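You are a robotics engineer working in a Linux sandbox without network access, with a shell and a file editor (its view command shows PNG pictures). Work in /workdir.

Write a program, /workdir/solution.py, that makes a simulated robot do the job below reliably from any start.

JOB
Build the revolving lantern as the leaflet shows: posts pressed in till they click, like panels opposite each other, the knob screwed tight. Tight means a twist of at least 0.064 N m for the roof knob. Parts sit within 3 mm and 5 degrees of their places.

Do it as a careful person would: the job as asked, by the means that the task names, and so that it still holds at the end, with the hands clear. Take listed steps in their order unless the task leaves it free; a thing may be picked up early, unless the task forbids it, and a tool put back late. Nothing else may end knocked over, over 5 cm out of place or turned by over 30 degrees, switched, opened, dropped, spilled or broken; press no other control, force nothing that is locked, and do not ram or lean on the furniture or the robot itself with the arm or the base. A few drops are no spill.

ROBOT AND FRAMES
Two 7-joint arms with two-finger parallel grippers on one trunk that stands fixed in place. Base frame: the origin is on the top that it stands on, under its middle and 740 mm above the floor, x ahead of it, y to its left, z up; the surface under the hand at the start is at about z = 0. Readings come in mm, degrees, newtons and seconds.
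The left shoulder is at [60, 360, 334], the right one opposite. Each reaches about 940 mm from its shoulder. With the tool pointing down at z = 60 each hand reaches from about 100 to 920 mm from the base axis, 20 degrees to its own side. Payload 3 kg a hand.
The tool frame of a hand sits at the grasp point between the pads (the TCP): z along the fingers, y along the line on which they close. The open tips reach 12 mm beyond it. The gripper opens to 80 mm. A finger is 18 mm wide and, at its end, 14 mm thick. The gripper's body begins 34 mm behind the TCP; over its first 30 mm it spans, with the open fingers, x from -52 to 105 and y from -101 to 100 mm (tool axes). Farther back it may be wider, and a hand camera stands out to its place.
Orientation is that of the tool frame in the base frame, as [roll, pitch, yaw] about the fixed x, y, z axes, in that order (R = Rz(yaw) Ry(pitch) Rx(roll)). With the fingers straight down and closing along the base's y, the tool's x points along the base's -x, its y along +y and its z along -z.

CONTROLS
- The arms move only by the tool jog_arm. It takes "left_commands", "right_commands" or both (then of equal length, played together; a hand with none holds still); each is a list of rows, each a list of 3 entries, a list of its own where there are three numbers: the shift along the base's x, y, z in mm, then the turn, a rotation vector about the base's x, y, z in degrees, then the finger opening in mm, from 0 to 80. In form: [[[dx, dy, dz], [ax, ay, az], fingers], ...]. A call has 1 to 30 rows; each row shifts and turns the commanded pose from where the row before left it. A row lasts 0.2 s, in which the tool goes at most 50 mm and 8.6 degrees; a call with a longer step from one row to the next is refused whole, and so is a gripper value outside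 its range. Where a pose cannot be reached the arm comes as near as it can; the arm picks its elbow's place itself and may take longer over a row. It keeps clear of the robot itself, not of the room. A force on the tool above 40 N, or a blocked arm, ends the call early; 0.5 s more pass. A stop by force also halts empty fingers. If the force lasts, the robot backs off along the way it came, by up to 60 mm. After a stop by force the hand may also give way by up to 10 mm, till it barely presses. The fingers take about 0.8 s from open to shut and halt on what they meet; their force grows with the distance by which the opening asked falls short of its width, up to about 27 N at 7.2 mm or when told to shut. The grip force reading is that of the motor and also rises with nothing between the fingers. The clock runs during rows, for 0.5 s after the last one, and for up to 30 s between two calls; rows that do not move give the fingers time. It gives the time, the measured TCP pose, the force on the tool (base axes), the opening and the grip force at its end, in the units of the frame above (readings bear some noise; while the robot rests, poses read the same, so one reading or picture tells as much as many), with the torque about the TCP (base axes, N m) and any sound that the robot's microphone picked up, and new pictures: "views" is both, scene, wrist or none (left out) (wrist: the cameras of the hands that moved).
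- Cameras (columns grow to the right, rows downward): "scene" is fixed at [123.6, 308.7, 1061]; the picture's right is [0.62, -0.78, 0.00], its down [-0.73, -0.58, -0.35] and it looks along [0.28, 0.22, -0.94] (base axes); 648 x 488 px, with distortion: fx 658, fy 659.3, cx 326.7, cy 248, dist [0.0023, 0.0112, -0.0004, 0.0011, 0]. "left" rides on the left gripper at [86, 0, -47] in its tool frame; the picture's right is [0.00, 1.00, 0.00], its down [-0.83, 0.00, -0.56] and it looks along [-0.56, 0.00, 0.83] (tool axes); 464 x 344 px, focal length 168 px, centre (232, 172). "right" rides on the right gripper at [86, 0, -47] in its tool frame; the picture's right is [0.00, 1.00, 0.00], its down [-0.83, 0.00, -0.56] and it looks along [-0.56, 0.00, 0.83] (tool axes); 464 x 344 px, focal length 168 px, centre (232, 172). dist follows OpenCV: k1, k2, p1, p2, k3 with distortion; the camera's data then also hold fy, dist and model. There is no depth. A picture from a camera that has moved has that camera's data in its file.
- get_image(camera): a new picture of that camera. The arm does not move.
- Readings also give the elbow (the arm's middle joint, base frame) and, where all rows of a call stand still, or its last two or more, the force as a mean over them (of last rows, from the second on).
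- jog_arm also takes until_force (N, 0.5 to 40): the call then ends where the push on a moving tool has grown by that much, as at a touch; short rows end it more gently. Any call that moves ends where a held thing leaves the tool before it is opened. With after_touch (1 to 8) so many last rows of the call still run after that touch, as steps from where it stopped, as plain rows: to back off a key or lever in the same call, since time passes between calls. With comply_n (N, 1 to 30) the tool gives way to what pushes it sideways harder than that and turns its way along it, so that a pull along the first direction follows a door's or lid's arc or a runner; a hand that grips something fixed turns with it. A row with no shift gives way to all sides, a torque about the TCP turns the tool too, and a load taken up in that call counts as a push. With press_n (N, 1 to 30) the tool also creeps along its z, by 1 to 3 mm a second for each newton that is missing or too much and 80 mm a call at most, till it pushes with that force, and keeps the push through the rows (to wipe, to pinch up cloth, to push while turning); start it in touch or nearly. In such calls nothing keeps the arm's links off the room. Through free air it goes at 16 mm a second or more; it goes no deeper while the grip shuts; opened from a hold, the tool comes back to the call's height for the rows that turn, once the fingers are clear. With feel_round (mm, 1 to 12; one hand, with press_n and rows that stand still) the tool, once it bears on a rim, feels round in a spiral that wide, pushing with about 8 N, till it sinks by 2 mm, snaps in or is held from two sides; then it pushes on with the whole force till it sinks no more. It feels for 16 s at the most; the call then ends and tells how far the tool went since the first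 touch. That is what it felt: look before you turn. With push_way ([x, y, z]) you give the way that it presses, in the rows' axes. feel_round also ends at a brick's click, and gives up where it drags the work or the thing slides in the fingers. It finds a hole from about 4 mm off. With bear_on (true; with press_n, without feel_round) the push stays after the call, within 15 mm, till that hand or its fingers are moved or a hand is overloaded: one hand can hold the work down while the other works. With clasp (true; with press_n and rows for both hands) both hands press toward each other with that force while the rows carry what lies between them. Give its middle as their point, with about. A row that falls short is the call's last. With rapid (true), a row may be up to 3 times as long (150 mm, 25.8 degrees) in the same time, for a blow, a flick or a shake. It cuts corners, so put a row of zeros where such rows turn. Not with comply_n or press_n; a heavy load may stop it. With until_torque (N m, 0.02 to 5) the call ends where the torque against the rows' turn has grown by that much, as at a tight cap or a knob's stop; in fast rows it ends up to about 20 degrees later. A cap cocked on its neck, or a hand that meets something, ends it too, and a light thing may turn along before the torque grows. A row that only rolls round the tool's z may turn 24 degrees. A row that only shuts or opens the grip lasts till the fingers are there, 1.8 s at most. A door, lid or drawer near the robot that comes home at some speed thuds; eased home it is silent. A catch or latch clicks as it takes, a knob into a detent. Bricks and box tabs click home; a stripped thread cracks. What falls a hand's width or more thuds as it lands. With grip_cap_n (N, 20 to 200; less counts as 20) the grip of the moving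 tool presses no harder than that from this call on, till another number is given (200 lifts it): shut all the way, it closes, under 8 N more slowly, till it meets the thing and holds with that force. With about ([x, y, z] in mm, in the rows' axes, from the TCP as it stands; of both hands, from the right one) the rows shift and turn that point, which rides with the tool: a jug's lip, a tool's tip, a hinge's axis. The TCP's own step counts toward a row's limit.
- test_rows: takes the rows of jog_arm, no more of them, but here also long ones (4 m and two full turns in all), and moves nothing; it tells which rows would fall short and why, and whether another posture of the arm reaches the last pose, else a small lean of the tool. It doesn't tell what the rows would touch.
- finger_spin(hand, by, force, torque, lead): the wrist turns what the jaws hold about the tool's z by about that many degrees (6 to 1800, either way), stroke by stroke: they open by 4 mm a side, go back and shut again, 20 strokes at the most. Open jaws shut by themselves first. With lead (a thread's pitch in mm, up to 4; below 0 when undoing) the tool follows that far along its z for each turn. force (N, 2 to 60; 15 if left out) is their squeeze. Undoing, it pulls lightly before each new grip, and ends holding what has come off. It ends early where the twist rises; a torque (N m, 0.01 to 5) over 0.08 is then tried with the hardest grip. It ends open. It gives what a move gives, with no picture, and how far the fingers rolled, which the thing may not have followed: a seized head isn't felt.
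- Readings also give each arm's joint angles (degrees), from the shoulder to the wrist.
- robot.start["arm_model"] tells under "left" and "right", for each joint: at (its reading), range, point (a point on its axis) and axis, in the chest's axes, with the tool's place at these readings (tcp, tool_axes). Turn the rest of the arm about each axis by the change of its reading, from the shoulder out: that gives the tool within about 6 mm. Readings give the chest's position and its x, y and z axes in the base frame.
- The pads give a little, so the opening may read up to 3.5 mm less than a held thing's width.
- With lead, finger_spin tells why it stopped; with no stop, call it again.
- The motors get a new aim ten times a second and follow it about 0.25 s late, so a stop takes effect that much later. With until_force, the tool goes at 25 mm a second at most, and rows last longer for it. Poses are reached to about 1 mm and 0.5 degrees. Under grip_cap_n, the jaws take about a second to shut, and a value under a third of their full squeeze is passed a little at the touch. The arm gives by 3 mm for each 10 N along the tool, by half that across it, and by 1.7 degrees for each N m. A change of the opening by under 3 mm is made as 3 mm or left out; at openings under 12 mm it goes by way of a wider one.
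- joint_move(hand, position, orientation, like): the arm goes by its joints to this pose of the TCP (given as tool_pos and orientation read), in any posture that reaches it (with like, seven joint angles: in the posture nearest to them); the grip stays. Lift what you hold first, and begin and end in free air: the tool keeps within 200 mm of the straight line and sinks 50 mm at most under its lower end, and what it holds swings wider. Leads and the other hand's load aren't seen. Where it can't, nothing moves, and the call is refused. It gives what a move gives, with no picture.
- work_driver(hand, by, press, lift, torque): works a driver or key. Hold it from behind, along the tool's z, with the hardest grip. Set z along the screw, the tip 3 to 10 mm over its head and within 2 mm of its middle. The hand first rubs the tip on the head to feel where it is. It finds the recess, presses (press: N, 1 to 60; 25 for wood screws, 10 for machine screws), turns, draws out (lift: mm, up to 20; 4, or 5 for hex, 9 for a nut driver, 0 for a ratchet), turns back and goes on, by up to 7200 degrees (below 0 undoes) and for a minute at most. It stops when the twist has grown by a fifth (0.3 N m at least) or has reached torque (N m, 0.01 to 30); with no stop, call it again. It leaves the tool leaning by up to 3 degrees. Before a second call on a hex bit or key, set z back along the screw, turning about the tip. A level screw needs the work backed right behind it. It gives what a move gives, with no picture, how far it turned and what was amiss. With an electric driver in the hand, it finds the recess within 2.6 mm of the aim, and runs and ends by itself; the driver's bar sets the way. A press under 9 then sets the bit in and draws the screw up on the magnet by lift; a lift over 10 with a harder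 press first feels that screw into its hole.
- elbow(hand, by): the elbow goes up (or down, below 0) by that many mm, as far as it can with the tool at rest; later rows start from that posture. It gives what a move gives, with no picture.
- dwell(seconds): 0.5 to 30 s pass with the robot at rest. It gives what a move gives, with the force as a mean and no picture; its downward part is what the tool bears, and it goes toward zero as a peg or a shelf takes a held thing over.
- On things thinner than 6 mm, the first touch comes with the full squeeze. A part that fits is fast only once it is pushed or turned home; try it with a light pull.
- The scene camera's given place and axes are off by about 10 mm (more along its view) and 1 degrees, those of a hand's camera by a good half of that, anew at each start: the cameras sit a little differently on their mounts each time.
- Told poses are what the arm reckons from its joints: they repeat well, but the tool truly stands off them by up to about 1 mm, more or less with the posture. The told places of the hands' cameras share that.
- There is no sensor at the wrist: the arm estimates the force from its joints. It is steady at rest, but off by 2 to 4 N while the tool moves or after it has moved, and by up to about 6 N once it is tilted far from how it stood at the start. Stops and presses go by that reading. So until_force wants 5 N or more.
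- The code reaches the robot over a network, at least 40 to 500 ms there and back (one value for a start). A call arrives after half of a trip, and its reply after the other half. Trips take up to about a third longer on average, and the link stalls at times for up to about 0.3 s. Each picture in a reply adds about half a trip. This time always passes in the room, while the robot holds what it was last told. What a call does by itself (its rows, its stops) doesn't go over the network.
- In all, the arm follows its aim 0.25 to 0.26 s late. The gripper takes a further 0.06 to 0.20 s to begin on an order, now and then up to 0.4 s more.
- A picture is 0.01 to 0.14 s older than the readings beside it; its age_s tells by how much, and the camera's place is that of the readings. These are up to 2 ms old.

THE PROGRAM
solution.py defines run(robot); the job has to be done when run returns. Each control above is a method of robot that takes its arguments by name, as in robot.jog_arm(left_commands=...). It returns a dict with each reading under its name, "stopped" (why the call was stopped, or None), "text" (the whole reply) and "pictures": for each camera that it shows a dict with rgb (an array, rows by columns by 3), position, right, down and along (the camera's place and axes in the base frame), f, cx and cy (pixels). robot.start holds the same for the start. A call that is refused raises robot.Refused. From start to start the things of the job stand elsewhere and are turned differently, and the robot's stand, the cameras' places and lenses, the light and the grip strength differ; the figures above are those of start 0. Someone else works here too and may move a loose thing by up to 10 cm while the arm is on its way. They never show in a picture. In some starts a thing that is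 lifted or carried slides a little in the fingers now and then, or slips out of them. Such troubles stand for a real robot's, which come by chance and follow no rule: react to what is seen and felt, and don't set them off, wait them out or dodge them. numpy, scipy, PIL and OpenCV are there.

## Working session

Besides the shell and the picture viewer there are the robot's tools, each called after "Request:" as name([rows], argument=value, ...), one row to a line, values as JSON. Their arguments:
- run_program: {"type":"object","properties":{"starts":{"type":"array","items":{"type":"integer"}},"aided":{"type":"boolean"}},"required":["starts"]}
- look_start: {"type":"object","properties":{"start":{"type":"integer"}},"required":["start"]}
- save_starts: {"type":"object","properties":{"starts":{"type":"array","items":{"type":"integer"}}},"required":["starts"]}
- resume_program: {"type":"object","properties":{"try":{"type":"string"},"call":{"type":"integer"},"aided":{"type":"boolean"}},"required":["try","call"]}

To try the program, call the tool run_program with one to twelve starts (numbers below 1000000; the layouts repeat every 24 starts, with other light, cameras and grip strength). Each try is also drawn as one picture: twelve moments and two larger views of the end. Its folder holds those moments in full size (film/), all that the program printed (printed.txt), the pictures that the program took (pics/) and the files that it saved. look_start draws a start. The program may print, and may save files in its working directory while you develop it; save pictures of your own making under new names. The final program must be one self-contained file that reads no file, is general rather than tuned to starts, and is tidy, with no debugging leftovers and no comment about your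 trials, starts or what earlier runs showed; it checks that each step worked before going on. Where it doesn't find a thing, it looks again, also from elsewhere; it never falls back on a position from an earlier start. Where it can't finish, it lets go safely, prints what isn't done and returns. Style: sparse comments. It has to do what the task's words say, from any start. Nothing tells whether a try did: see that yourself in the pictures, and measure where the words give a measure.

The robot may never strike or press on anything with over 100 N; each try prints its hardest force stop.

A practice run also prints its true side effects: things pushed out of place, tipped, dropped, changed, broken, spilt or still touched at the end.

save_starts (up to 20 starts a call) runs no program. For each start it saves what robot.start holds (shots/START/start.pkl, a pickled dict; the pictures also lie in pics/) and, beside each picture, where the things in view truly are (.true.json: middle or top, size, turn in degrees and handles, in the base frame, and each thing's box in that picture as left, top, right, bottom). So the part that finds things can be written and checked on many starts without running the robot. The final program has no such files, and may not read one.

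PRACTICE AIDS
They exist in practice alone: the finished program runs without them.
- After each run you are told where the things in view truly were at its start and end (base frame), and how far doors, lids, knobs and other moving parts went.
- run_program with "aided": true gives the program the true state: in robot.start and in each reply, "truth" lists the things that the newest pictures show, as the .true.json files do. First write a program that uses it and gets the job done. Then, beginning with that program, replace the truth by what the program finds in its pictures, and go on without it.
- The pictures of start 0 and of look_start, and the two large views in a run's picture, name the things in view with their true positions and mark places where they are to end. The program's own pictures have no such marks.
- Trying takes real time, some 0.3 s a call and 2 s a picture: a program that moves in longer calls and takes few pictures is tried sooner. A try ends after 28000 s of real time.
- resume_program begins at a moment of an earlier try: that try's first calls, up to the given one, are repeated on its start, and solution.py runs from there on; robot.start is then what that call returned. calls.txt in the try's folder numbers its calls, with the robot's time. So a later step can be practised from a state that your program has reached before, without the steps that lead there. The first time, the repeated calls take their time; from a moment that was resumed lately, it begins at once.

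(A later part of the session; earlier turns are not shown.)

```bash
cd /workdir && wc -l src/*.py && cat src/a_geom.py src/b_vision.py src/c_parts.py
```

```text
    88 src/a_geom.py
   207 src/b_vision.py
   221 src/c_parts.py
   195 src/d_arm.py
    97 src/e_space.py
   235 src/f_find.py
   421 src/g_handle.py
   171 src/g_look.py
   118 src/g_right.py
   279 src/h_build.py
    14 src/i_run.py
  2046 total
"""Builds the revolving lantern with two arms, guided by the hand cameras and by touch."""
import functools
import itertools

import cv2
import numpy as np
from scipy.spatial.transform import Rotation

UP = np.array([0.0, 0.0, 1.0])
HANDS = ("left", "right")


# ---------------------------------------------------------------- geometry

def turn(vector):
    return Rotation.from_rotvec(np.radians(np.asarray(vector, float))).as_matrix()


def turn_of(matrix):
    return np.degrees(Rotation.from_matrix(matrix[:3, :3]).as_rotvec())


def pose(position=(0, 0, 0), rotation=None):
    result = np.eye(4)
    result[:3, 3] = position
    if rotation is not None:
        result[:3, :3] = rotation
    return result


def flat(x=0.0, y=0.0, z=0.0, yaw=0.0):
    return pose((x, y, z), turn((0, 0, yaw)))


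def nudge(six):
    return pose(six[:3], turn(six[3:6]))


def moved(frame, shift):
    return pose(frame[:3, 3] + shift, frame[:3, :3])


def swayed(frame, six, pivot=(0, 0, 0)):
    """The frame shifted and turned along the room's axes, about a point of its own."""
    axes = turn(six[3:6]) @ frame[:3, :3]
    return pose(apply(frame, pivot) + six[:3] - axes @ pivot, axes)


def inverse(frame):
    return pose(-frame[:3, :3].T @ frame[:3, 3], frame[:3, :3].T)


def apply(frame, points):
    return np.asarray(points, float) @ frame[:3, :3].T + frame[:3, 3]


def unit(vectors):
    vectors = np.asarray(vectors, float)
    return vectors / np.maximum(np.linalg.norm(vectors, axis=-1, keepdims=True), 1e-9)


def wrap(angle, period=360.0):
    return (angle + period / 2) % period - period / 2


def yaw_of(frame):
    return np.degrees(np.arctan2(frame[1, 0], frame[0, 0]))


def lean_of(frame):
    return np.degrees(np.arccos(np.clip(frame[2, 2], -1, 1)))


def downward(yaw, tilt=0.0):
    """Tool axes with the hand camera facing `yaw` and the fingers tipped that way by `tilt`."""
    return turn((0, 0, yaw)) @ turn((0, -tilt, 0)) @ np.diag([-1.0, 1.0, -1.0])


def apart(a, b):
    return np.linalg.norm(a[:3, 3] - b[:3, 3])


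def stride(a, b, step, swing):
    """The shift and the turn of the equal steps from one pose to another, and their number."""
    shift, twist = (b - a)[:3, 3], turn_of(b[:3, :3] @ a[:3, :3].T)
    count = int(max(1, np.ceil(np.linalg.norm(shift) / step), np.ceil(np.linalg.norm(twist) / swing)))
    return shift / count, twist / count, count


# ---------------------------------------------------------------- pictures and edge fitting

# How the log colour changes across an edge, towards its marked side.
ANY, DARK, LIGHT, RED, GREEN, BRASS, WHITE = range(7)
CONTRASTS = np.array([(0, 0, 0), (-0.33, -0.33, -0.33), (0.33, 0.33, 0.33), (1, -1, 0),
                      (-1, 1, 0), (0.5, 0.5, -1), (-1, 0, 1)])


class View:
    def __init__(self, picture, hand, tool, gap):
        self.rgb = np.asarray(picture["rgb"], np.float32)
        axes = np.column_stack([picture["right"], picture["down"], picture["along"]])
        self.told = pose(picture["position"], Rotation.from_matrix(axes).as_matrix())
        self.camera = self.told
        self.focal = np.array([picture["f"], picture.get("fy", picture["f"])], float)
        self.centre = np.array([picture["cx"], picture["cy"]], float) - 0.5
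        self.dist = np.asarray(picture.get("dist", np.zeros(5)), float)
        self.hand, self.tool, self.gap, self.fingers = hand, tool, gap, fingers(gap)

    def project(self, points, camera=None):
        local = apply(inverse(self.camera if camera is None else camera), points)
        xy = local[..., :2] / np.maximum(local[..., 2:], 1e-3)
        r2 = np.minimum((xy ** 2).sum(-1, keepdims=True), 4.0)
        return xy * (1 + r2 * (self.dist[0] + r2 * self.dist[1])) * self.focal + self.centre

    def inside(self, pixels, margin=2.0):
        size = np.array(self.rgb.shape[1::-1]) - 1
        return ((pixels >= margin) & (pixels <= size - margin)).all(-1)

    def sample(self, pixels, image=None):
        grid = np.clip(pixels, -10, 2000).astype(np.float32)
        image = self.rgb if image is None else image
        return cv2.remap(image, grid, None, cv2.INTER_LINEAR, borderMode=cv2.BORDER_REPLICATE)


class Shape:
    """A rigid part: sampled edges, turned surfaces and the convex solids that hide things."""

    def __init__(self):
        self.edges = np.zeros((0, 10))
        self.cones = []
        self.solids = []

    def add(self, points, along, side, kind):
        rows = [np.broadcast_to(part, points.shape) for part in (points, along, side)]
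        self.edges = np.vstack([self.edges, np.column_stack(rows + [np.full(len(points), kind)])])

    def line(self, a, b, side=(0, 0, 0), kind=ANY, count=12):
        a, b = np.asarray(a, float), np.asarray(b, float)
        self.add(a + np.linspace(0.14, 0.86, count)[:, None] * (b - a) if count < 6 else
                 a + np.linspace(0.05, 0.95, count)[:, None] * (b - a), unit(b - a), side, kind)

    def square(self, half, z, kind=ANY, count=16, at=(0, 0), inward=True):
        for k in range(4):
            frame = flat(*at, z, 90 * k)
            a, b = apply(frame, [(half, -half, 0), (half, half, 0)])
            self.line(a, b, frame[:3, 0] * (-1 if inward else 1), kind, count)

    def ring(self, radius, z, kind=ANY, count=24, at=(0, 0), side=None):
        angle = np.arange(count) * 2 * np.pi / count
        out = np.column_stack([np.cos(angle), np.sin(angle), 0 * angle])
        self.add(out * radius + (*at, z), np.cross(UP, out), -out if side is None else side, kind)

    def block(self, low, high, frame=np.eye(4)):
        normals = np.vstack([frame[:3, :3].T, -frame[:3, :3].T])
        self.solids.append((normals, np.concatenate([high, np.negative(low)]) + normals @ frame[:3, 3]))

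    def cone(self, r0, z0, r1, z1, kind=ANY, count=6, at=(0, 0), sides=12):
        angle = np.arange(sides) * 2 * np.pi / sides
        slope = (r1 - r0) / (z1 - z0)
        normals = np.column_stack([np.cos(angle), np.sin(angle), np.full(sides, -slope)])
        shrink = np.cos(np.pi / sides) if sides > 4 else 1.0
        offsets = (r0 - slope * z0) - (1 - shrink) * max(r0, r1) + normals[:, :2] @ at
        scale = np.hypot(1, slope)
        self.solids.append((np.vstack([normals / scale, UP, -UP]), np.append(offsets / scale, [z1, -z0])))
        if count:
            self.cones.append((r0, z0, r1, z1, kind, count, np.array([*at, 0.0])))

    def outline(self, eye):
        """All edges as seen from `eye`, the outlines of the turned surfaces included."""
        rows = [self.edges]
        for r0, z0, r1, z1, kind, count, at in self.cones:
            d = eye - at
            cosine = (r0 + (r1 - r0) * (d[2] - z0) / (z1 - z0)) / max(np.hypot(d[0], d[1]), 1e-6)
            for sign in (-1, 1):
                angle = np.arctan2(d[1], d[0]) + sign * np.arccos(np.clip(cosine, -1, 1))
                out = np.array([np.cos(angle), np.sin(angle), 0.0])
                a, b = at + out * r0 + UP * z0, at + out * r1 + UP * z1
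                block = np.zeros((count, 10))
                block[:, :3] = a + np.linspace(0.15, 0.85, count)[:, None] * (b - a)
                block[:, 3:6] = unit(b - a) if abs(cosine) < 0.95 else 0.0
                block[:, 6:9], block[:, 9] = -out, kind
                rows.append(block)
        return np.vstack(rows)

    def hides(self, frame, eye, points, grow=-0.3):
        back = inverse(frame)
        eye, points = apply(back, eye), apply(back, points)
        hidden = np.zeros(len(points), bool)
        for normals, offsets in self.solids:
            room = offsets + grow - normals @ eye
            rate = (points - eye) @ normals.T
            cross = room / np.where(np.abs(rate) < 1e-9, 1e-9, rate)
            enter = np.where(rate < 0, cross, 0).max(1)
            leave = np.where(rate >= 0, cross, 1).min(1)
            hidden |= np.maximum(enter, 0) < np.minimum(leave, 1)
        return hidden


def fingers(gap):
    shape = Shape()
    for side in (-1, 1):
        for inner, outer, z0, z1 in ((1, 14, -6, 9.5), (8, 22, -16, -6), (10, 27, -70, -16)):
            ys = sorted([side * (gap / 2 + inner), side * (gap / 2 + outer)])
            shape.block((-9, ys[0], z0), (9, ys[1], z1))
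    shape.block((-30, -105, -90), (30, 105, -36))
    return shape


class Sight:
    """The edges of one part that one picture should show."""

    def __init__(self, view, camera, shape, frame, others=()):
        self.view = view
        eye = camera[:3, 3]
        edges = shape.outline(apply(inverse(frame), eye))
        points = apply(frame, edges[:, :3])
        pixels = view.project(points, camera)
        along = view.project(apply(frame, edges[:, :3] + 0.1 * edges[:, 3:6]), camera) - pixels
        side = view.project(apply(frame, edges[:, :3] + 0.1 * edges[:, 6:9]), camera) - pixels
        depth = (points - eye) @ camera[:3, 2]
        keep = view.inside(pixels, 3) & (depth > 20)
        keep &= np.linalg.norm(along, axis=1) * depth > 0.015 * view.focal[0]
        keep &= ~shape.hides(frame, eye, points)
        for other, where in others:
            keep &= ~other.hides(where, eye, points - 2.0 * unit(points - eye), 0.7)
        if shape.solids:
            keep &= ~view.fingers.hides(view.tool, eye, points - 2.0 * unit(points - eye), 0.6)
        normal = unit(along[:, ::-1] * (1, -1))
        normal *= np.where((normal * side).sum(1) < 0, -1, 1)[:, None]
        self.keep, self.points, self.pixels = keep, edges[keep, :3], pixels[keep]
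        self.normal, self.kinds = normal[keep], edges[keep, 9].astype(int)

    def profile(self, reach):
        """Edge strength across each edge point, in half pixels out to `reach`."""
        steps = np.arange(-2 * reach - 4, 2 * reach + 5) * 0.5
        line = self.pixels[:, None] + steps[None, :, None] * self.normal[:, None]
        tangent = self.normal[:, None, ::-1] * (1, -1)
        colours = sum(self.view.sample(line + k * tangent) for k in (-0.8, 0, 0.8)) / 3
        slope = np.linalg.norm(colours[:, 5:-3] + colours[:, 6:-2] - colours[:, 3:-5] - colours[:, 2:-6], axis=2)
        change = np.log(colours[:, 7:-1] + 12) - np.log(colours[:, 1:-7] + 12)
        agree = np.einsum("nkc,nc->nk", change, CONTRASTS[self.kinds])
        gate = np.where(self.kinds[:, None] == ANY, 1.0, np.clip((agree - 0.01) / 0.07, 0, 1))
        gate = gate * self.view.inside(line[:, 4:-4], 1)
        return slope / 2, gate

    def measure(self, reach):
        """Up to three picture edges for each point: offsets along its normal, and weights."""
        slope, gate = self.profile(reach)
        left, mid, right = slope[:, :-2], slope[:, 1:-1], slope[:, 2:]
        near = cv2.dilate(slope.astype(np.float32), np.ones((1, 7), np.uint8))[:, 1:-1]
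        worth = np.where((mid >= left) & (mid > right) & (mid > 0.55 * near), mid * gate[:, 1:-1], 0)
        where = np.arange(mid.shape[1]) + 1 + 0.5 * (left - right) / np.minimum(left - 2 * mid + right, -1e-6)
        best = np.argsort(-worth, axis=1)[:, :3]
        worth = np.take_along_axis(worth, best, 1)
        self.offsets = np.take_along_axis(where, best, 1) * 0.5 - reach
        self.weights = np.clip((worth - 6) / 22, 0, 1) * (worth > 0.3 * worth[:, :1])


def fit(layout, spread, reaches=(6, 4, 2, 2), start=None):
    """Fits the parameters of `layout` to the pictures; gives them and the shares met of all edges and of the level ones."""
    spread = np.asarray(spread, float)
    x = np.zeros(len(spread)) if start is None else np.array(start, float)
    for reach in reaches:
        sights = [Sight(*entry) for entry in layout(x)]
        if sum(len(s.points) for s in sights) < 8:
            return x, 0.0, 0.0
        used = [i for i, s in enumerate(sights) if len(s.points)]
        for i in used:
            sights[i].measure(reach)

        def shifts(values):
            entries = layout(values)
            return np.concatenate([
                ((sights[i].view.project(apply(entries[i][3], sights[i].points), entries[i][1])
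                  - sights[i].pixels) * sights[i].normal).sum(1) for i in used])

        slopes = np.column_stack([shifts(x + step) / 0.01 for step in np.eye(len(x)) * 0.01])
        offsets = np.vstack([sights[i].offsets for i in used])
        weights = np.vstack([sights[i].weights for i in used])
        change = np.zeros(len(x))
        for width in np.geomspace(reach * 0.6, reach * 0.25, 5):
            miss = offsets - (slopes @ change)[:, None]
            votes = weights * np.exp(-0.5 * (miss / width) ** 2)
            pick = votes.argmax(1)[:, None]
            weight = np.take_along_axis(votes, pick, 1)[:, 0] / 0.6 ** 2
            normal = slopes.T @ (slopes * weight[:, None]) + np.diag(spread ** -2.0)
            target = np.take_along_axis(offsets, pick, 1)[:, 0]
            change = np.linalg.solve(normal, slopes.T @ (weight * target) - x / spread ** 2)
        x = x + change
    met = ((np.abs(miss) < 0.9) & (weights > 0.15)).any(1)
    level = np.concatenate([np.abs(sights[i].normal[:, 1]) > 0.6 for i in used])
    source = np.concatenate([np.full(len(sights[i].points), id(sights[i].view)) for i in used])
    shares = [met[source == key].mean() for key in set(source) if (source == key).mean() > 0.08]
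    return x, float(min(np.mean(shares), min(shares) + 0.1)), float(met[level].sum() / max(level.sum(), 4))


# ---------------------------------------------------------------- the kit (mm; each part's origin is its foot)

BASE_TOP, SOCKET = 22.0, 54.0
CORNERS = [(SOCKET, SOCKET), (-SOCKET, SOCKET), (-SOCKET, -SOCKET), (SOCKET, -SOCKET)]
RACK_PITCH, PANEL_PITCH = 45.0, 40.0
SLIM = ("post", "panel", "spindle")


def base_shape():
    shape = Shape()
    shape.square(68, 22, ANY, 20)
    shape.square(70, 0, RED, 10)
    shape.ring(18.6, 22, ANY, 24)
    for corner in CORNERS:
        shape.square(5.6, 22, DARK, 4, corner)
    shape.block((-68, -68, 0), (68, 68, 22))
    shape.block((-70, -70, 0), (70, 70, 4))
    return shape


def lamp_shape():
    shape = Shape()
    shape.cone(18, 0, 18, 21.6, WHITE, 6)
    shape.ring(17.9, 21.6, LIGHT, 32)
    shape.ring(18, 0, WHITE, 24)
    shape.ring(5.2, 21.6, DARK, 16)
    return shape


def spindle_shape():
    shape = Shape()
    for r0, z0, r1, z1, count in ((3, 1.5, 3, 21, 5), (6.8, 23, 6.8, 36, 5), (6.8, 36, 5, 41.1, 2), (2.9, 42, 2.9, 85, 14),
                                  (5.35, 85, 5.35, 88.3, 0), (2, 88.3, 2, 99.2, 4), (2, 99.2, 0.6, 104, 2)):
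        shape.cone(r0, z0, r1, z1, BRASS, count)
    shape.ring(5.35, 88.3, ANY, 12)
    shape.ring(5, 41.1, ANY, 10)
    shape.ring(6.8, 23.2, BRASS, 12)
    return shape


def drum_shape():
    shape = Shape()
    shape.cone(28, 0.2, 28, 49.8, ANY, 8)
    shape.cone(21, 50, 21, 55, count=0)
    shape.cone(6, 55, 6, 58, count=0)
    shape.ring(28, 49.8, LIGHT, 32)
    shape.ring(28, 0.2, ANY, 32, side=UP)
    shape.ring(26.2, 0.4, DARK, 24)
    shape.cone(28, 0.2, 28, 3, count=0, sides=36)
    shape.ring(6.05, 58, ANY, 16)
    shape.ring(2.1, 58, DARK, 8)
    return shape


def post_shape():
    shape = Shape()
    for k in range(4):
        x, y = flat(yaw=90 * k)[:3, :2].T
        for side in (-y, y):
            groove, corner = 9.05 * x + 2.05 * side, 9.05 * (x + side)
            mouth = 7.8 * x + 3.7 * side + 122.9 * UP
            shape.line(groove + 21 * UP, groove + 119.8 * UP, -side, DARK, 12)
            shape.line(groove + 13 * UP, corner + 13 * UP, count=3)
            shape.line(groove + 119.8 * UP, corner + 119.8 * UP, count=3)
            shape.line(mouth, 7.8 * (x + side) + 122.9 * UP, count=3)
            shape.line(groove + 119.8 * UP, mouth, count=2)
            shape.line(mouth, mouth - 3.4 * x, -side, DARK, 3)
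        shape.line(9.05 * (x + y) + 119.8 * UP, 7.8 * (x + y) + 122.9 * UP, count=2)
        shape.line(9.05 * (x + y) + 13 * UP, 9.05 * (x + y) + 119.8 * UP, count=12)
        shape.line(4.5 * (x - y), 4.5 * (x + y), count=4)
        shape.line(5.5 * (x + y) + 2 * UP, 5.5 * (x + y) + 13 * UP, count=3)
        shape.block((3.4, 3.4, 119.8), (8, 8, 122.9), flat(yaw=90 * k))
    shape.block((-9, -9, 13), (9, 9, 119.8))
    shape.block((-4.5, -4.5, 0), (4.5, 4.5, 13))
    shape.cone(4.15, 122.9, 4.15, 133.7, ANY, 4)
    shape.cone(4.15, 133.7, 2.25, 137, ANY, 2)
    shape.ring(2.25, 137, ANY, 10)
    return shape


def panel_shape():
    shape = Shape()
    for y in (-1.5, 1.5):
        corners = [(-49, y, 0), (49, y, 0), (49, y, 108), (-49, y, 108)]
        for a, b in zip(corners, corners[1:] + corners[:1]):
            shape.line(a, b, count=14)
    for x, z in itertools.product((-49, 49), (0, 108)):
        shape.line((x, -1.5, z), (x, 1.5, z), count=3)
    shape.block((-49, -1.5, 0), (49, 1.5, 108))
    return shape


def frame_shape():
    shape = Shape()
    for z, count in ((11, 20), (0, 10)):
        shape.square(68, z, ANY if z else RED, count)
        shape.square(40, z, ANY if z else RED, count * 2 // 3, inward=False)
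    for k, corner in enumerate(CORNERS):
        shape.ring(4.45, 11, ANY, 10, corner)
        shape.block((40, -68, 0), (68, 68, 11), flat(yaw=90 * k))
    return shape


def roof_shape():
    shape = Shape()
    shape.square(66, 17, ANY, 20)
    shape.square(66, 13, GREEN, 10)
    shape.block((-66, -66, 13), (66, 66, 17))
    shape.block((-39, -39, 0), (39, 39, 13))
    shape.cone(66, 17, 40, 24, count=0, sides=4)
    shape.cone(40, 24, 9, 43, count=0, sides=4)
    shape.cone(10.9, 44, 10.9, 61, ANY, 4)
    shape.ring(10.9, 61, ANY, 20)
    shape.cone(2.8, 61, 2.8, 71, BRASS, 3)
    shape.ring(2.1, 72, ANY, 8)
    return shape


def knob_shape():
    shape = Shape()
    for r0, z0, r1, z1, count in ((13, 0, 12.8, 17, 8), (12, 17.3, 5.5, 21, 2), (5.5, 21, 7.7, 27, 3),
                                  (7.7, 27, 4.7, 32, 3), (4.7, 32, 0.6, 36, 3)):
        shape.cone(r0, z0, r1, z1, BRASS, count)
    shape.ring(13, 0, ANY, 24)
    shape.ring(12.3, 17.3, ANY, 24)
    shape.ring(3.2, 0, DARK, 10)
    return shape


def slab_shape(x, y, height):
    shape = Shape()
    for z in (0, height):
        corners = [(-x, -y, z), (x, -y, z), (x, y, z), (-x, y, z)]
        for a, b in zip(corners, corners[1:] + corners[:1]):
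            shape.line(a, b, count=int(np.linalg.norm(np.subtract(a, b)) / 10) + 2)
    shape.block((-x, -y, 0), (x, y, height))
    return shape


SHAPES = {"base": base_shape(), "lamp": lamp_shape(), "spindle": spindle_shape(), "drum": drum_shape(),
          "post": post_shape(), "panel": panel_shape(), "frame": frame_shape(), "roof": roof_shape(),
          "knob": knob_shape(), "rack": slab_shape(112, 22, 19), "stand": slab_shape(40, 75, 22)}


# The share of its edges that a picture shows of a thing whose place is right.
FAIR = {"base": 0.7, "lamp": 0.7, "spindle": 0.7, "drum": 0.62, "post": 0.68, "panel": 0.68, "frame": 0.7,
        "roof": 0.62, "knob": 0.62}
MIDDLE = {"lamp": 11.0, "spindle": 52.0, "drum": 28.0, "post": 68.0, "knob": 12.0}


class Thing:
    """A part with its frame in the room; `slot` is its frame in its holder's, `seat` that in the base's once it is fitted."""

    def __init__(self, kind, frame=None, colour=None, holder=None, slot=None):
        self.kind, self.frame, self.colour, self.holder, self.slot = kind, frame, colour, holder, slot
        self.shape, self.grip, self.seat = SHAPES[kind], kind, None

    @property
    def place(self):
        return self.frame[:3, 3]

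    @property
    def fallen(self):
        return lean_of(self.frame) > 15

    def points(self, frame):
        return apply(frame, self.shape.outline(np.array([500.0, 0, 0]))[::3, :3])


def refine(kind, frame, views, others, shift, reaches):
    """Fits a thing that rests near `frame` to the views."""
    fallen = lean_of(frame) > 15
    slim = kind in SLIM and not fallen
    pivot = (0, 0, MIDDLE.get(kind, 0) * fallen)
    lean = 2.0 if slim or fallen else 0.05
    spread = (shift, shift, 0.6 if fallen else 0.25, lean, lean, 10.0 if fallen else max(shift, 1))

    def layout(x):
        return [(view, view.camera, SHAPES[kind], swayed(frame, x, pivot), others) for view in views]

    x, share, level = fit(layout, spread, reaches)
    if slim and shift > 1.5:
        along = unit((frame - views[-1].camera)[:2, 3])
        starts = [x + np.append(step * along, np.zeros(4)) for step in (-5, -2.5, 2.5, 5)]
        if kind == "panel":
            starts += [np.append(np.zeros(3), frame[:3, :3] @ (lean, 0, yaw)) for lean in (-5, 0, 5) for yaw in (-4, 0, 4)]
        tries = [fit(layout, spread, (3, 2, 2), start) for start in starts]
        x, share, _ = max([(x, share, level + 0.08)] + tries, key=lambda entry: entry[1] + entry[2])
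    return x, share, layout


def refine_group(parts, frame, views, others, spread, pivot=(0, 0, 0), reaches=(5, 3, 2, 2)):
    """Fits parts (shape, seat) that move as one; gives the share of edges met and their frame."""
    hiders = [others + [(shape, frame @ seat) for shape, seat in parts[:k] + parts[k + 1:]] for k in range(len(parts))]

    def layout(x):
        where = swayed(frame, x, pivot)
        return [(view, view.camera, shape, where @ seat, hider) for view in views for (shape, seat), hider in zip(parts, hiders)]

    x, share, _ = fit(layout, spread, reaches)
    return share, swayed(frame, x, pivot)


def panel_ends(view, held):
    """For a held panel, which is seen edge on: its lower near and upper far corner, and how well the picture
    supports each row as the place of either."""
    corners = np.array([(49, 0, 0), (49, 0, 108), (-49, 0, 108)]) * (np.sign(held[0, 0]), 1, 1)
    foot, knee, tail = view.project(apply(view.tool @ held, corners))
    steps, supports = np.arange(-32, 24, 0.5), []
    for end in (foot, tail):
        way = unit(end - knee)
        line = end + steps[:, None] * way + np.array([-4.5, -0.7, 0, 0.7, 4.5])[:, None, None] * way[::-1] * (1, -1)
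        colours = np.log(view.sample(line) + 12)
        change = colours - np.median(colours[2, :12], axis=0)
        unlike = np.linalg.norm(change - 0.6 * change.mean(2, keepdims=True), axis=2)
        middle, beside = unlike[1:4].min(0), unlike[[0, 4]].mean(0)
        support = 0.5 * np.cumsum(np.clip((0.62 * beside - middle) / (0.2 * beside + 0.02), -1, 1))
        order = np.argsort(line[2, :, 1])
        supports.append((line[2, order, 1], support[order]))
    return corners[[0, 2]], supports
```

```bash
cd /workdir && cat src/d_arm.py src/e_space.py
```

```text
# ---------------------------------------------------------------- arms

MOUNT = np.array([86.0, 0.0, -47.0])
MOUNT_AXES = turn((0, -34.24, 0)) @ turn((0, 0, 90))
HAND_CORNERS = np.array([(x, y, z) for z in (-42, -85) for x, y in
                         ((110, 0), (-54, 0), (22, 102), (22, -102), (-22, 102), (-22, -102))])


class Failed(Exception):
    pass


class Arm:
    def __init__(self, robot, hand):
        self.robot, self.hand, self.reading = robot, hand, robot.start
        model = robot.start["arm_model"][hand]
        self.axes = unit(model["axis"])
        self.points = np.array(model["point"]) + robot.start["chest position"]
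        self.rest = np.array(model["at"])
        self.limits = np.array(model["range"])
        axes = Rotation.from_matrix(np.transpose(model["tool_axes"])).as_matrix()
        self.rest_tool = pose(np.add(model["tcp"], robot.start["chest position"]), axes)
        self.shoulder = self.points[0]
        self.sense = np.sign(self.axes[0, 2])
        self.opening = 80.0
        self.refusal = None
        self.lens = np.zeros(6)

    @property
    def tool(self):
        angles = self.reading[self.hand + "_orientation"]
        return pose(self.reading[self.hand + "_tool_pos"], Rotation.from_euler("xyz", angles, degrees=True).as_matrix())

    @property
    def gap(self):
        return self.reading[self.hand + "_finger_gap"]

    @property
    def force(self):
        return np.array(self.reading[self.hand + "_wrist_force"])

    @property
    def joints(self):
        return np.array(self.reading[self.hand + "_joint angles"])

    @property
    def heard(self):
        return any(word in line for line in self.reading["text"].split("\n") if line.startswith("heard")
                   for word in ("snap", "click"))

    def chain(self, joints):
        """Tool poses and each joint's axis and point, for many sets of joint angles."""
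        frames = np.tile(np.eye(4), (len(joints), 1, 1))
        axes, points = [], []
        for axis, point, angle in zip(self.axes, self.points, np.radians(joints - self.rest).T):
            axes.append(frames[:, :3, :3] @ axis)
            points.append(frames[:, :3, :3] @ point + frames[:, :3, 3])
            link = np.tile(np.eye(4), (len(joints), 1, 1))
            link[:, :3, :3] = Rotation.from_rotvec(angle[:, None] * axis).as_matrix()
            link[:, :3, 3] = point - link[:, :3, :3] @ point
            frames = frames @ link
        return frames @ self.rest_tool, np.stack(axes, 1), np.stack(points, 1)

    def bearing(self, position):
        offset = np.asarray(position)[..., :2] - self.shoulder[:2]
        return np.degrees(np.arctan2(offset[..., 1], offset[..., 0])), np.linalg.norm(offset, axis=-1)

    def solve(self, tools):
        """Elbow-up joint angles for many tool poses, and how far each falls short."""
        tools = np.asarray(tools)
        heading = self.bearing(tools[:, :3, 3] - 200 * tools[:, :3, 2])[0]
        yaw = np.degrees(np.arctan2(-tools[:, 0, 1], tools[:, 1, 1]))
        joints = np.tile([0.0, 15.0, 0.0, 115.0, 0.0, 50.0, 0.0], (len(tools), 1))
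        joints[:, 0] = self.sense * heading
        joints[:, 6] = wrap(self.sense * (heading - yaw) + 45) - 45
        for _ in range(30):
            reached, axes, points = self.chain(joints)
            twist = Rotation.from_matrix(tools[:, :3, :3] @ reached[:, :3, :3].transpose(0, 2, 1)).as_rotvec()
            error = np.hstack([(tools - reached)[:, :3, 3], 300 * twist])
            slopes = np.concatenate([np.cross(axes, reached[:, None, :3, 3] - points), 300 * axes], 2)
            slopes[:, 2] = 0
            step = np.linalg.solve(slopes @ slopes.transpose(0, 2, 1) + 150 * np.eye(7), slopes @ error[..., None])[..., 0]
            joints += np.degrees(step) / np.maximum(1, np.abs(step).max(1, keepdims=True) / 0.3)
            joints[:, 3] = np.clip(joints[:, 3], 30, 200)
        return joints, np.linalg.norm(error, axis=1)

    def strain(self, tools):
        """Zero for an easy pose; grows near the arm's limits and the robot's body, and is 20 or more beyond them."""
        tools = np.asarray(tools)
        joints, short = self.solve(tools)
        low = (np.array([-140, -180, -1, 50, -80, -10, -145]) - joints) / np.array([15, 20, 1, 16, 50, 18, 43])
        high = (joints - np.array([140, 75, 1, 159, 80, 150, 55])) / np.array([15, 20, 1, 12, 50, 18, 43])
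        high[:, 3] = np.minimum(high[:, 3], 1.24)
        over = np.maximum(np.maximum(low, high), 0)
        wrist = tools[:, :3, 3] - 210 * tools[:, :3, 2]
        corners = HAND_CORNERS @ tools[:, :3, :3].transpose(0, 2, 1) + tools[:, None, :3, 3]
        near = [(350 - np.linalg.norm(wrist - self.shoulder, axis=1)) / 72,
                (np.where(corners[..., 2] < 160, 106, 85) - self.bearing(corners)[1]).max(1) / 18]
        column = self.shoulder[:2] * (1, -1)
        near.append((210 - np.linalg.norm(wrist[:, :2] - column, axis=1)) / 26)
        near.append((130 - np.linalg.norm(corners[..., :2] - column, axis=2).min(1)) / 20)
        near.append((85 - np.linalg.norm(corners[..., :2], axis=2).min(1)) / 30)
        near.append((170 - np.linalg.norm(wrist[:, :2], axis=1)) / 40)
        over = np.column_stack([over, np.maximum(np.transpose(near), 0)])
        return (over ** 2).sum(1) * 2.5 + 20 * (over > 1.25).any(1) + np.minimum(short / 2, 50) * (short > 2)

    def rows(self, tools, start=None, step=45.0, swing=8.0):
        rows, last = [], self.tool if start is None else start
        for tool in tools:
            shift, twist, count = stride(last, tool, step, swing)
            rows += [[shift.tolist(), twist.tolist(), float(self.opening)]] * count
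            last = tool
        return rows

    def rest_rows(self, count):
        return [[[0.0] * 3, [0.0] * 3, float(self.opening)]] * count

    def call(self, name, **arguments):
        self.reading = getattr(self.robot, name)(**arguments)
        return self.reading

    def jog(self, rows, look=False, **options):
        """Plays the rows; true if all of them ran without a stop."""
        for first in range(0, len(rows), 30):
            if look and first + 30 >= len(rows):
                options["views"] = "wrist"
            self.call("jog_arm", **{self.hand + "_commands": rows[first:first + 30]}, **options)
            if self.reading["stopped"] or "out of reach" in self.reading["text"]:
                return False
        return True

    def go(self, *tools, step=45.0, swing=8.0, rest=0, look=False, **options):
        return self.jog(self.rows(tools, None, step, swing) + self.rest_rows(rest + look), look, **options)

    def grip(self, opening, **options):
        self.opening = float(np.clip(opening, 0, 80))
        return self.jog(self.rest_rows(2), **options)

    def view(self):
        picture = self.reading.get("pictures", {}).get(self.hand)
        if picture is None:
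            picture = self.robot.get_image(camera=self.hand)["pictures"][self.hand]
        view = View(picture, self.hand, self.tool, self.gap)
        view.told = pose(apply(self.tool, MOUNT), view.told[:3, :3])
        view.camera = view.told @ nudge(self.lens)
        return view

    def arc(self, start, goal, height, reach):
        """Poses from over the start to over the goal: round the shoulder, within `reach` and without winding the wrist up."""
        (a0, r0), (a1, r1) = self.bearing(start[:3, 3]), self.bearing(goal[:3, 3])
        yaws, leans = [], []
        for tool, angle in ((start, a0), (goal, a1)):
            yaw = np.degrees(np.arctan2(-tool[0, 1], tool[1, 1]))
            yaws.append(angle - self.sense * (wrap(self.sense * (angle - yaw) + 45) - 45))
            leans.append(turn_of(downward(yaw).T @ tool[:3, :3]))
        z0, z1 = max(start[2, 3], height), max(goal[2, 3], height)
        count = int(max(1, np.ceil(abs(a1 - a0) / 20), np.ceil(abs(yaws[1] - yaws[0]) / 40)))
        tools = []
        for t in np.linspace(0, 1, count + 1):
            angle, radius = np.radians(a0 + t * (a1 - a0)), r0 + t * (r1 - r0)
            radius += (np.clip(radius, 380, reach) - radius) * min(1, 2.5 * min(t, 1 - t)) * min(1, abs(a1 - a0) / 40)
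            x, y = self.shoulder[:2] + radius * np.array([np.cos(angle), np.sin(angle)])
            axes = downward(yaws[0] + t * (yaws[1] - yaws[0])) @ turn(leans[0] + t * (leans[1] - leans[0]))
            tools.append(pose((x, y, z0 + t * (z1 - z0)), axes))
        return tools

    def reaches(self, tools):
        try:
            reply = self.robot.test_rows(**{self.hand + "_commands": self.rows(tools, None, 2000, 170)})
        except self.robot.Refused:
            return False
        self.refusal = reply["text"][:200]
        return "every row is in reach" in reply["text"]

    def swing(self, tool):
        angles = Rotation.from_matrix(tool[:3, :3]).as_euler("xyz", degrees=True)
        try:
            self.call("joint_move", hand=self.hand, position=tool[:3, 3].tolist(), orientation=angles.tolist(),
                      like=self.solve([tool])[0][0].tolist())
        except self.robot.Refused:
            raise Failed("the %s hand has no way to %s" % (self.hand, tool[:3, 3].round()))

    def elbows(self):
        """Where the elbow is, and where it would be in the plain posture."""
        return self.chain(np.vstack([self.joints, self.solve([self.tool])[0]]))[2][:, 3]

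    def swivel(self):
        return float(np.linalg.norm(np.subtract(*self.elbows())))

    def raise_elbow(self):
        now, plain = self.elbows()
        if np.linalg.norm(plain - now) > 70 and plain[2] > now[2] + 3:
            self.call("elbow", hand=self.hand, by=float(plain[2] - now[2]))


# ---------------------------------------------------------------- free space

CELL = 4.0
NOTHING = np.zeros((0, 3))
GRID = np.stack(np.meshgrid(np.arange(-120, 800, CELL), np.arange(-480, 1000, CELL), indexing="ij"), -1)


def lift(points, z):
    return np.concatenate([points, np.full(points.shape[:-1] + (1,), float(z))], -1)


def cells(points):
    index = np.round((points[..., :2] - GRID[0, 0]) / CELL).astype(int)
    return np.clip(index[..., 0], 0, GRID.shape[0] - 1), np.clip(index[..., 1], 0, GRID.shape[1] - 1)


def disc(radius):
    size = 2 * int(round(radius / CELL)) + 1
    return cv2.getStructuringElement(cv2.MORPH_ELLIPSE, (size, size))


def box_points(low, high, pitch=7.0):
    axes = [np.linspace(a, b, int(np.ceil((b - a) / pitch)) + 1) for a, b in zip(low, high)]
    points = np.stack(np.meshgrid(*axes), -1).reshape(-1, 3)
    return points[(np.isclose(points, low) | np.isclose(points, high)).any(1)]


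HAND_BODY = np.vstack([box_points((-23, -103, -100), (23, 103, -33), 9), box_points((-54, -18, -88), (-24, 18, -40)),
                       box_points((72, -15, -88), (111, 15, -44)), box_points((24, -5, -100), (76, 5, -70), 10),
                       box_points((-30, -104, -160), (30, -40, -104), 15),
                       [turn((0, 0, yaw)) @ (min(30 - z / 7, 52), 0, z) for yaw in range(0, 360, 15) for z in range(-220, -100, 13)]])


def finger_points(gap):
    one = np.vstack([box_points((-9, gap / 2, -12), (9, gap / 2 + 16, 12)),
                     box_points((-10, gap / 2 + 8, -33), (10, gap / 2 + 27, -24))])
    return np.vstack([one, one * (1, -1, 1)])


def hand_points(tools, gap, carried=NOTHING):
    tools = np.asarray(tools)
    return np.vstack([HAND_BODY, finger_points(gap), carried]) @ tools[:, :3, :3].transpose(0, 2, 1) + tools[:, None, :3, 3]


def least_height(tilt):
    """How low the tool can go over the table at that tilt."""
    z = hand_points([pose(rotation=downward(0, tilt))], 0)[0, :, 2]
    return max(5 - z[:len(HAND_BODY)].min(), 1 - z.min())


def height_map(things):
    heights = np.zeros(GRID.shape[:2], np.float32)
    for shape, frame in things:
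        (i0, i1), (j0, j1) = cells(frame[:3, 3] + np.array([[-150], [150]]))
        local = apply(inverse(frame), lift(GRID[i0:i1, j0:j1], 0))
        for normals, offsets in shape.solids:
            rate = normals @ frame[2, :3]
            room = offsets + 0.5 * CELL * np.sqrt(np.maximum(1 - rate ** 2, 0)) - local @ normals.T
            cross = room / np.where(np.abs(rate) < 1e-6, 1e-6, rate)
            top = np.where(rate > -1e-6, cross, 1e4).min(-1)
            foot = np.where(rate > -1e-6, -1e4, cross).max(-1)
            heights[i0:i1, j0:j1] = np.maximum(heights[i0:i1, j0:j1], np.where(top > foot, top, 0))
    return heights


class Space:
    """Tells how near a hand comes to what stands on the table."""

    MARGINS = ((0, 60.0), (4, 5.0), (8, 1.5), (16, 0.6), (28, 0.25))

    def __init__(self, heights, clutter):
        self.levels = [cv2.dilate(heights, disc(margin)) for margin, _ in self.MARGINS]
        self.clutter = [cv2.dilate(clutter, disc(margin)) for margin in (0, 16)]

    def headroom(self, route, gap, carried):
        """The height to which the route has to be raised to pass over everything."""
        tools = route[:1]
        for a, b in zip(route, route[1:]):
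            shift, twist, count = stride(a, b, 20, 10)
            tools += [swayed(a, k * np.append(shift, twist)) for k in range(1, count + 1)]
        world = hand_points(tools, gap, carried)
        short = (np.maximum(self.levels[3], self.clutter[1])[cells(world)] + 14 - world[..., 2]).max(1)
        return np.where(short > 0, np.array(tools)[:, 2, 3] + short, 0).max()

    def cost(self, arm, tools, gap, carried=NOTHING):
        world = hand_points(tools, gap, carried)
        wrist = arm.chain(arm.solve(tools)[0])[2][:, 5]
        ball = 68 * unit(box_points((-1, -1, -1), (1, 1, 0), 0.4))
        world = np.concatenate([wrist[:, None] + ball, world], 1)
        body = np.arange(world.shape[1]) < len(ball) + len(HAND_BODY)
        where, z = cells(world), world[..., 2]
        cost = sum(np.minimum((z < heights[where]).sum(1) / 4.0, 1.0) * price for heights, price in zip(self.clutter, (20, 4)))
        for (margin, price), heights in zip(self.MARGINS, self.levels):
            cost += price * (z < heights[where] + np.where(body, min(2 + margin / 2, 7), -4)).any(1)
        return cost + 60 * (z.min(1) < -1.5)
```

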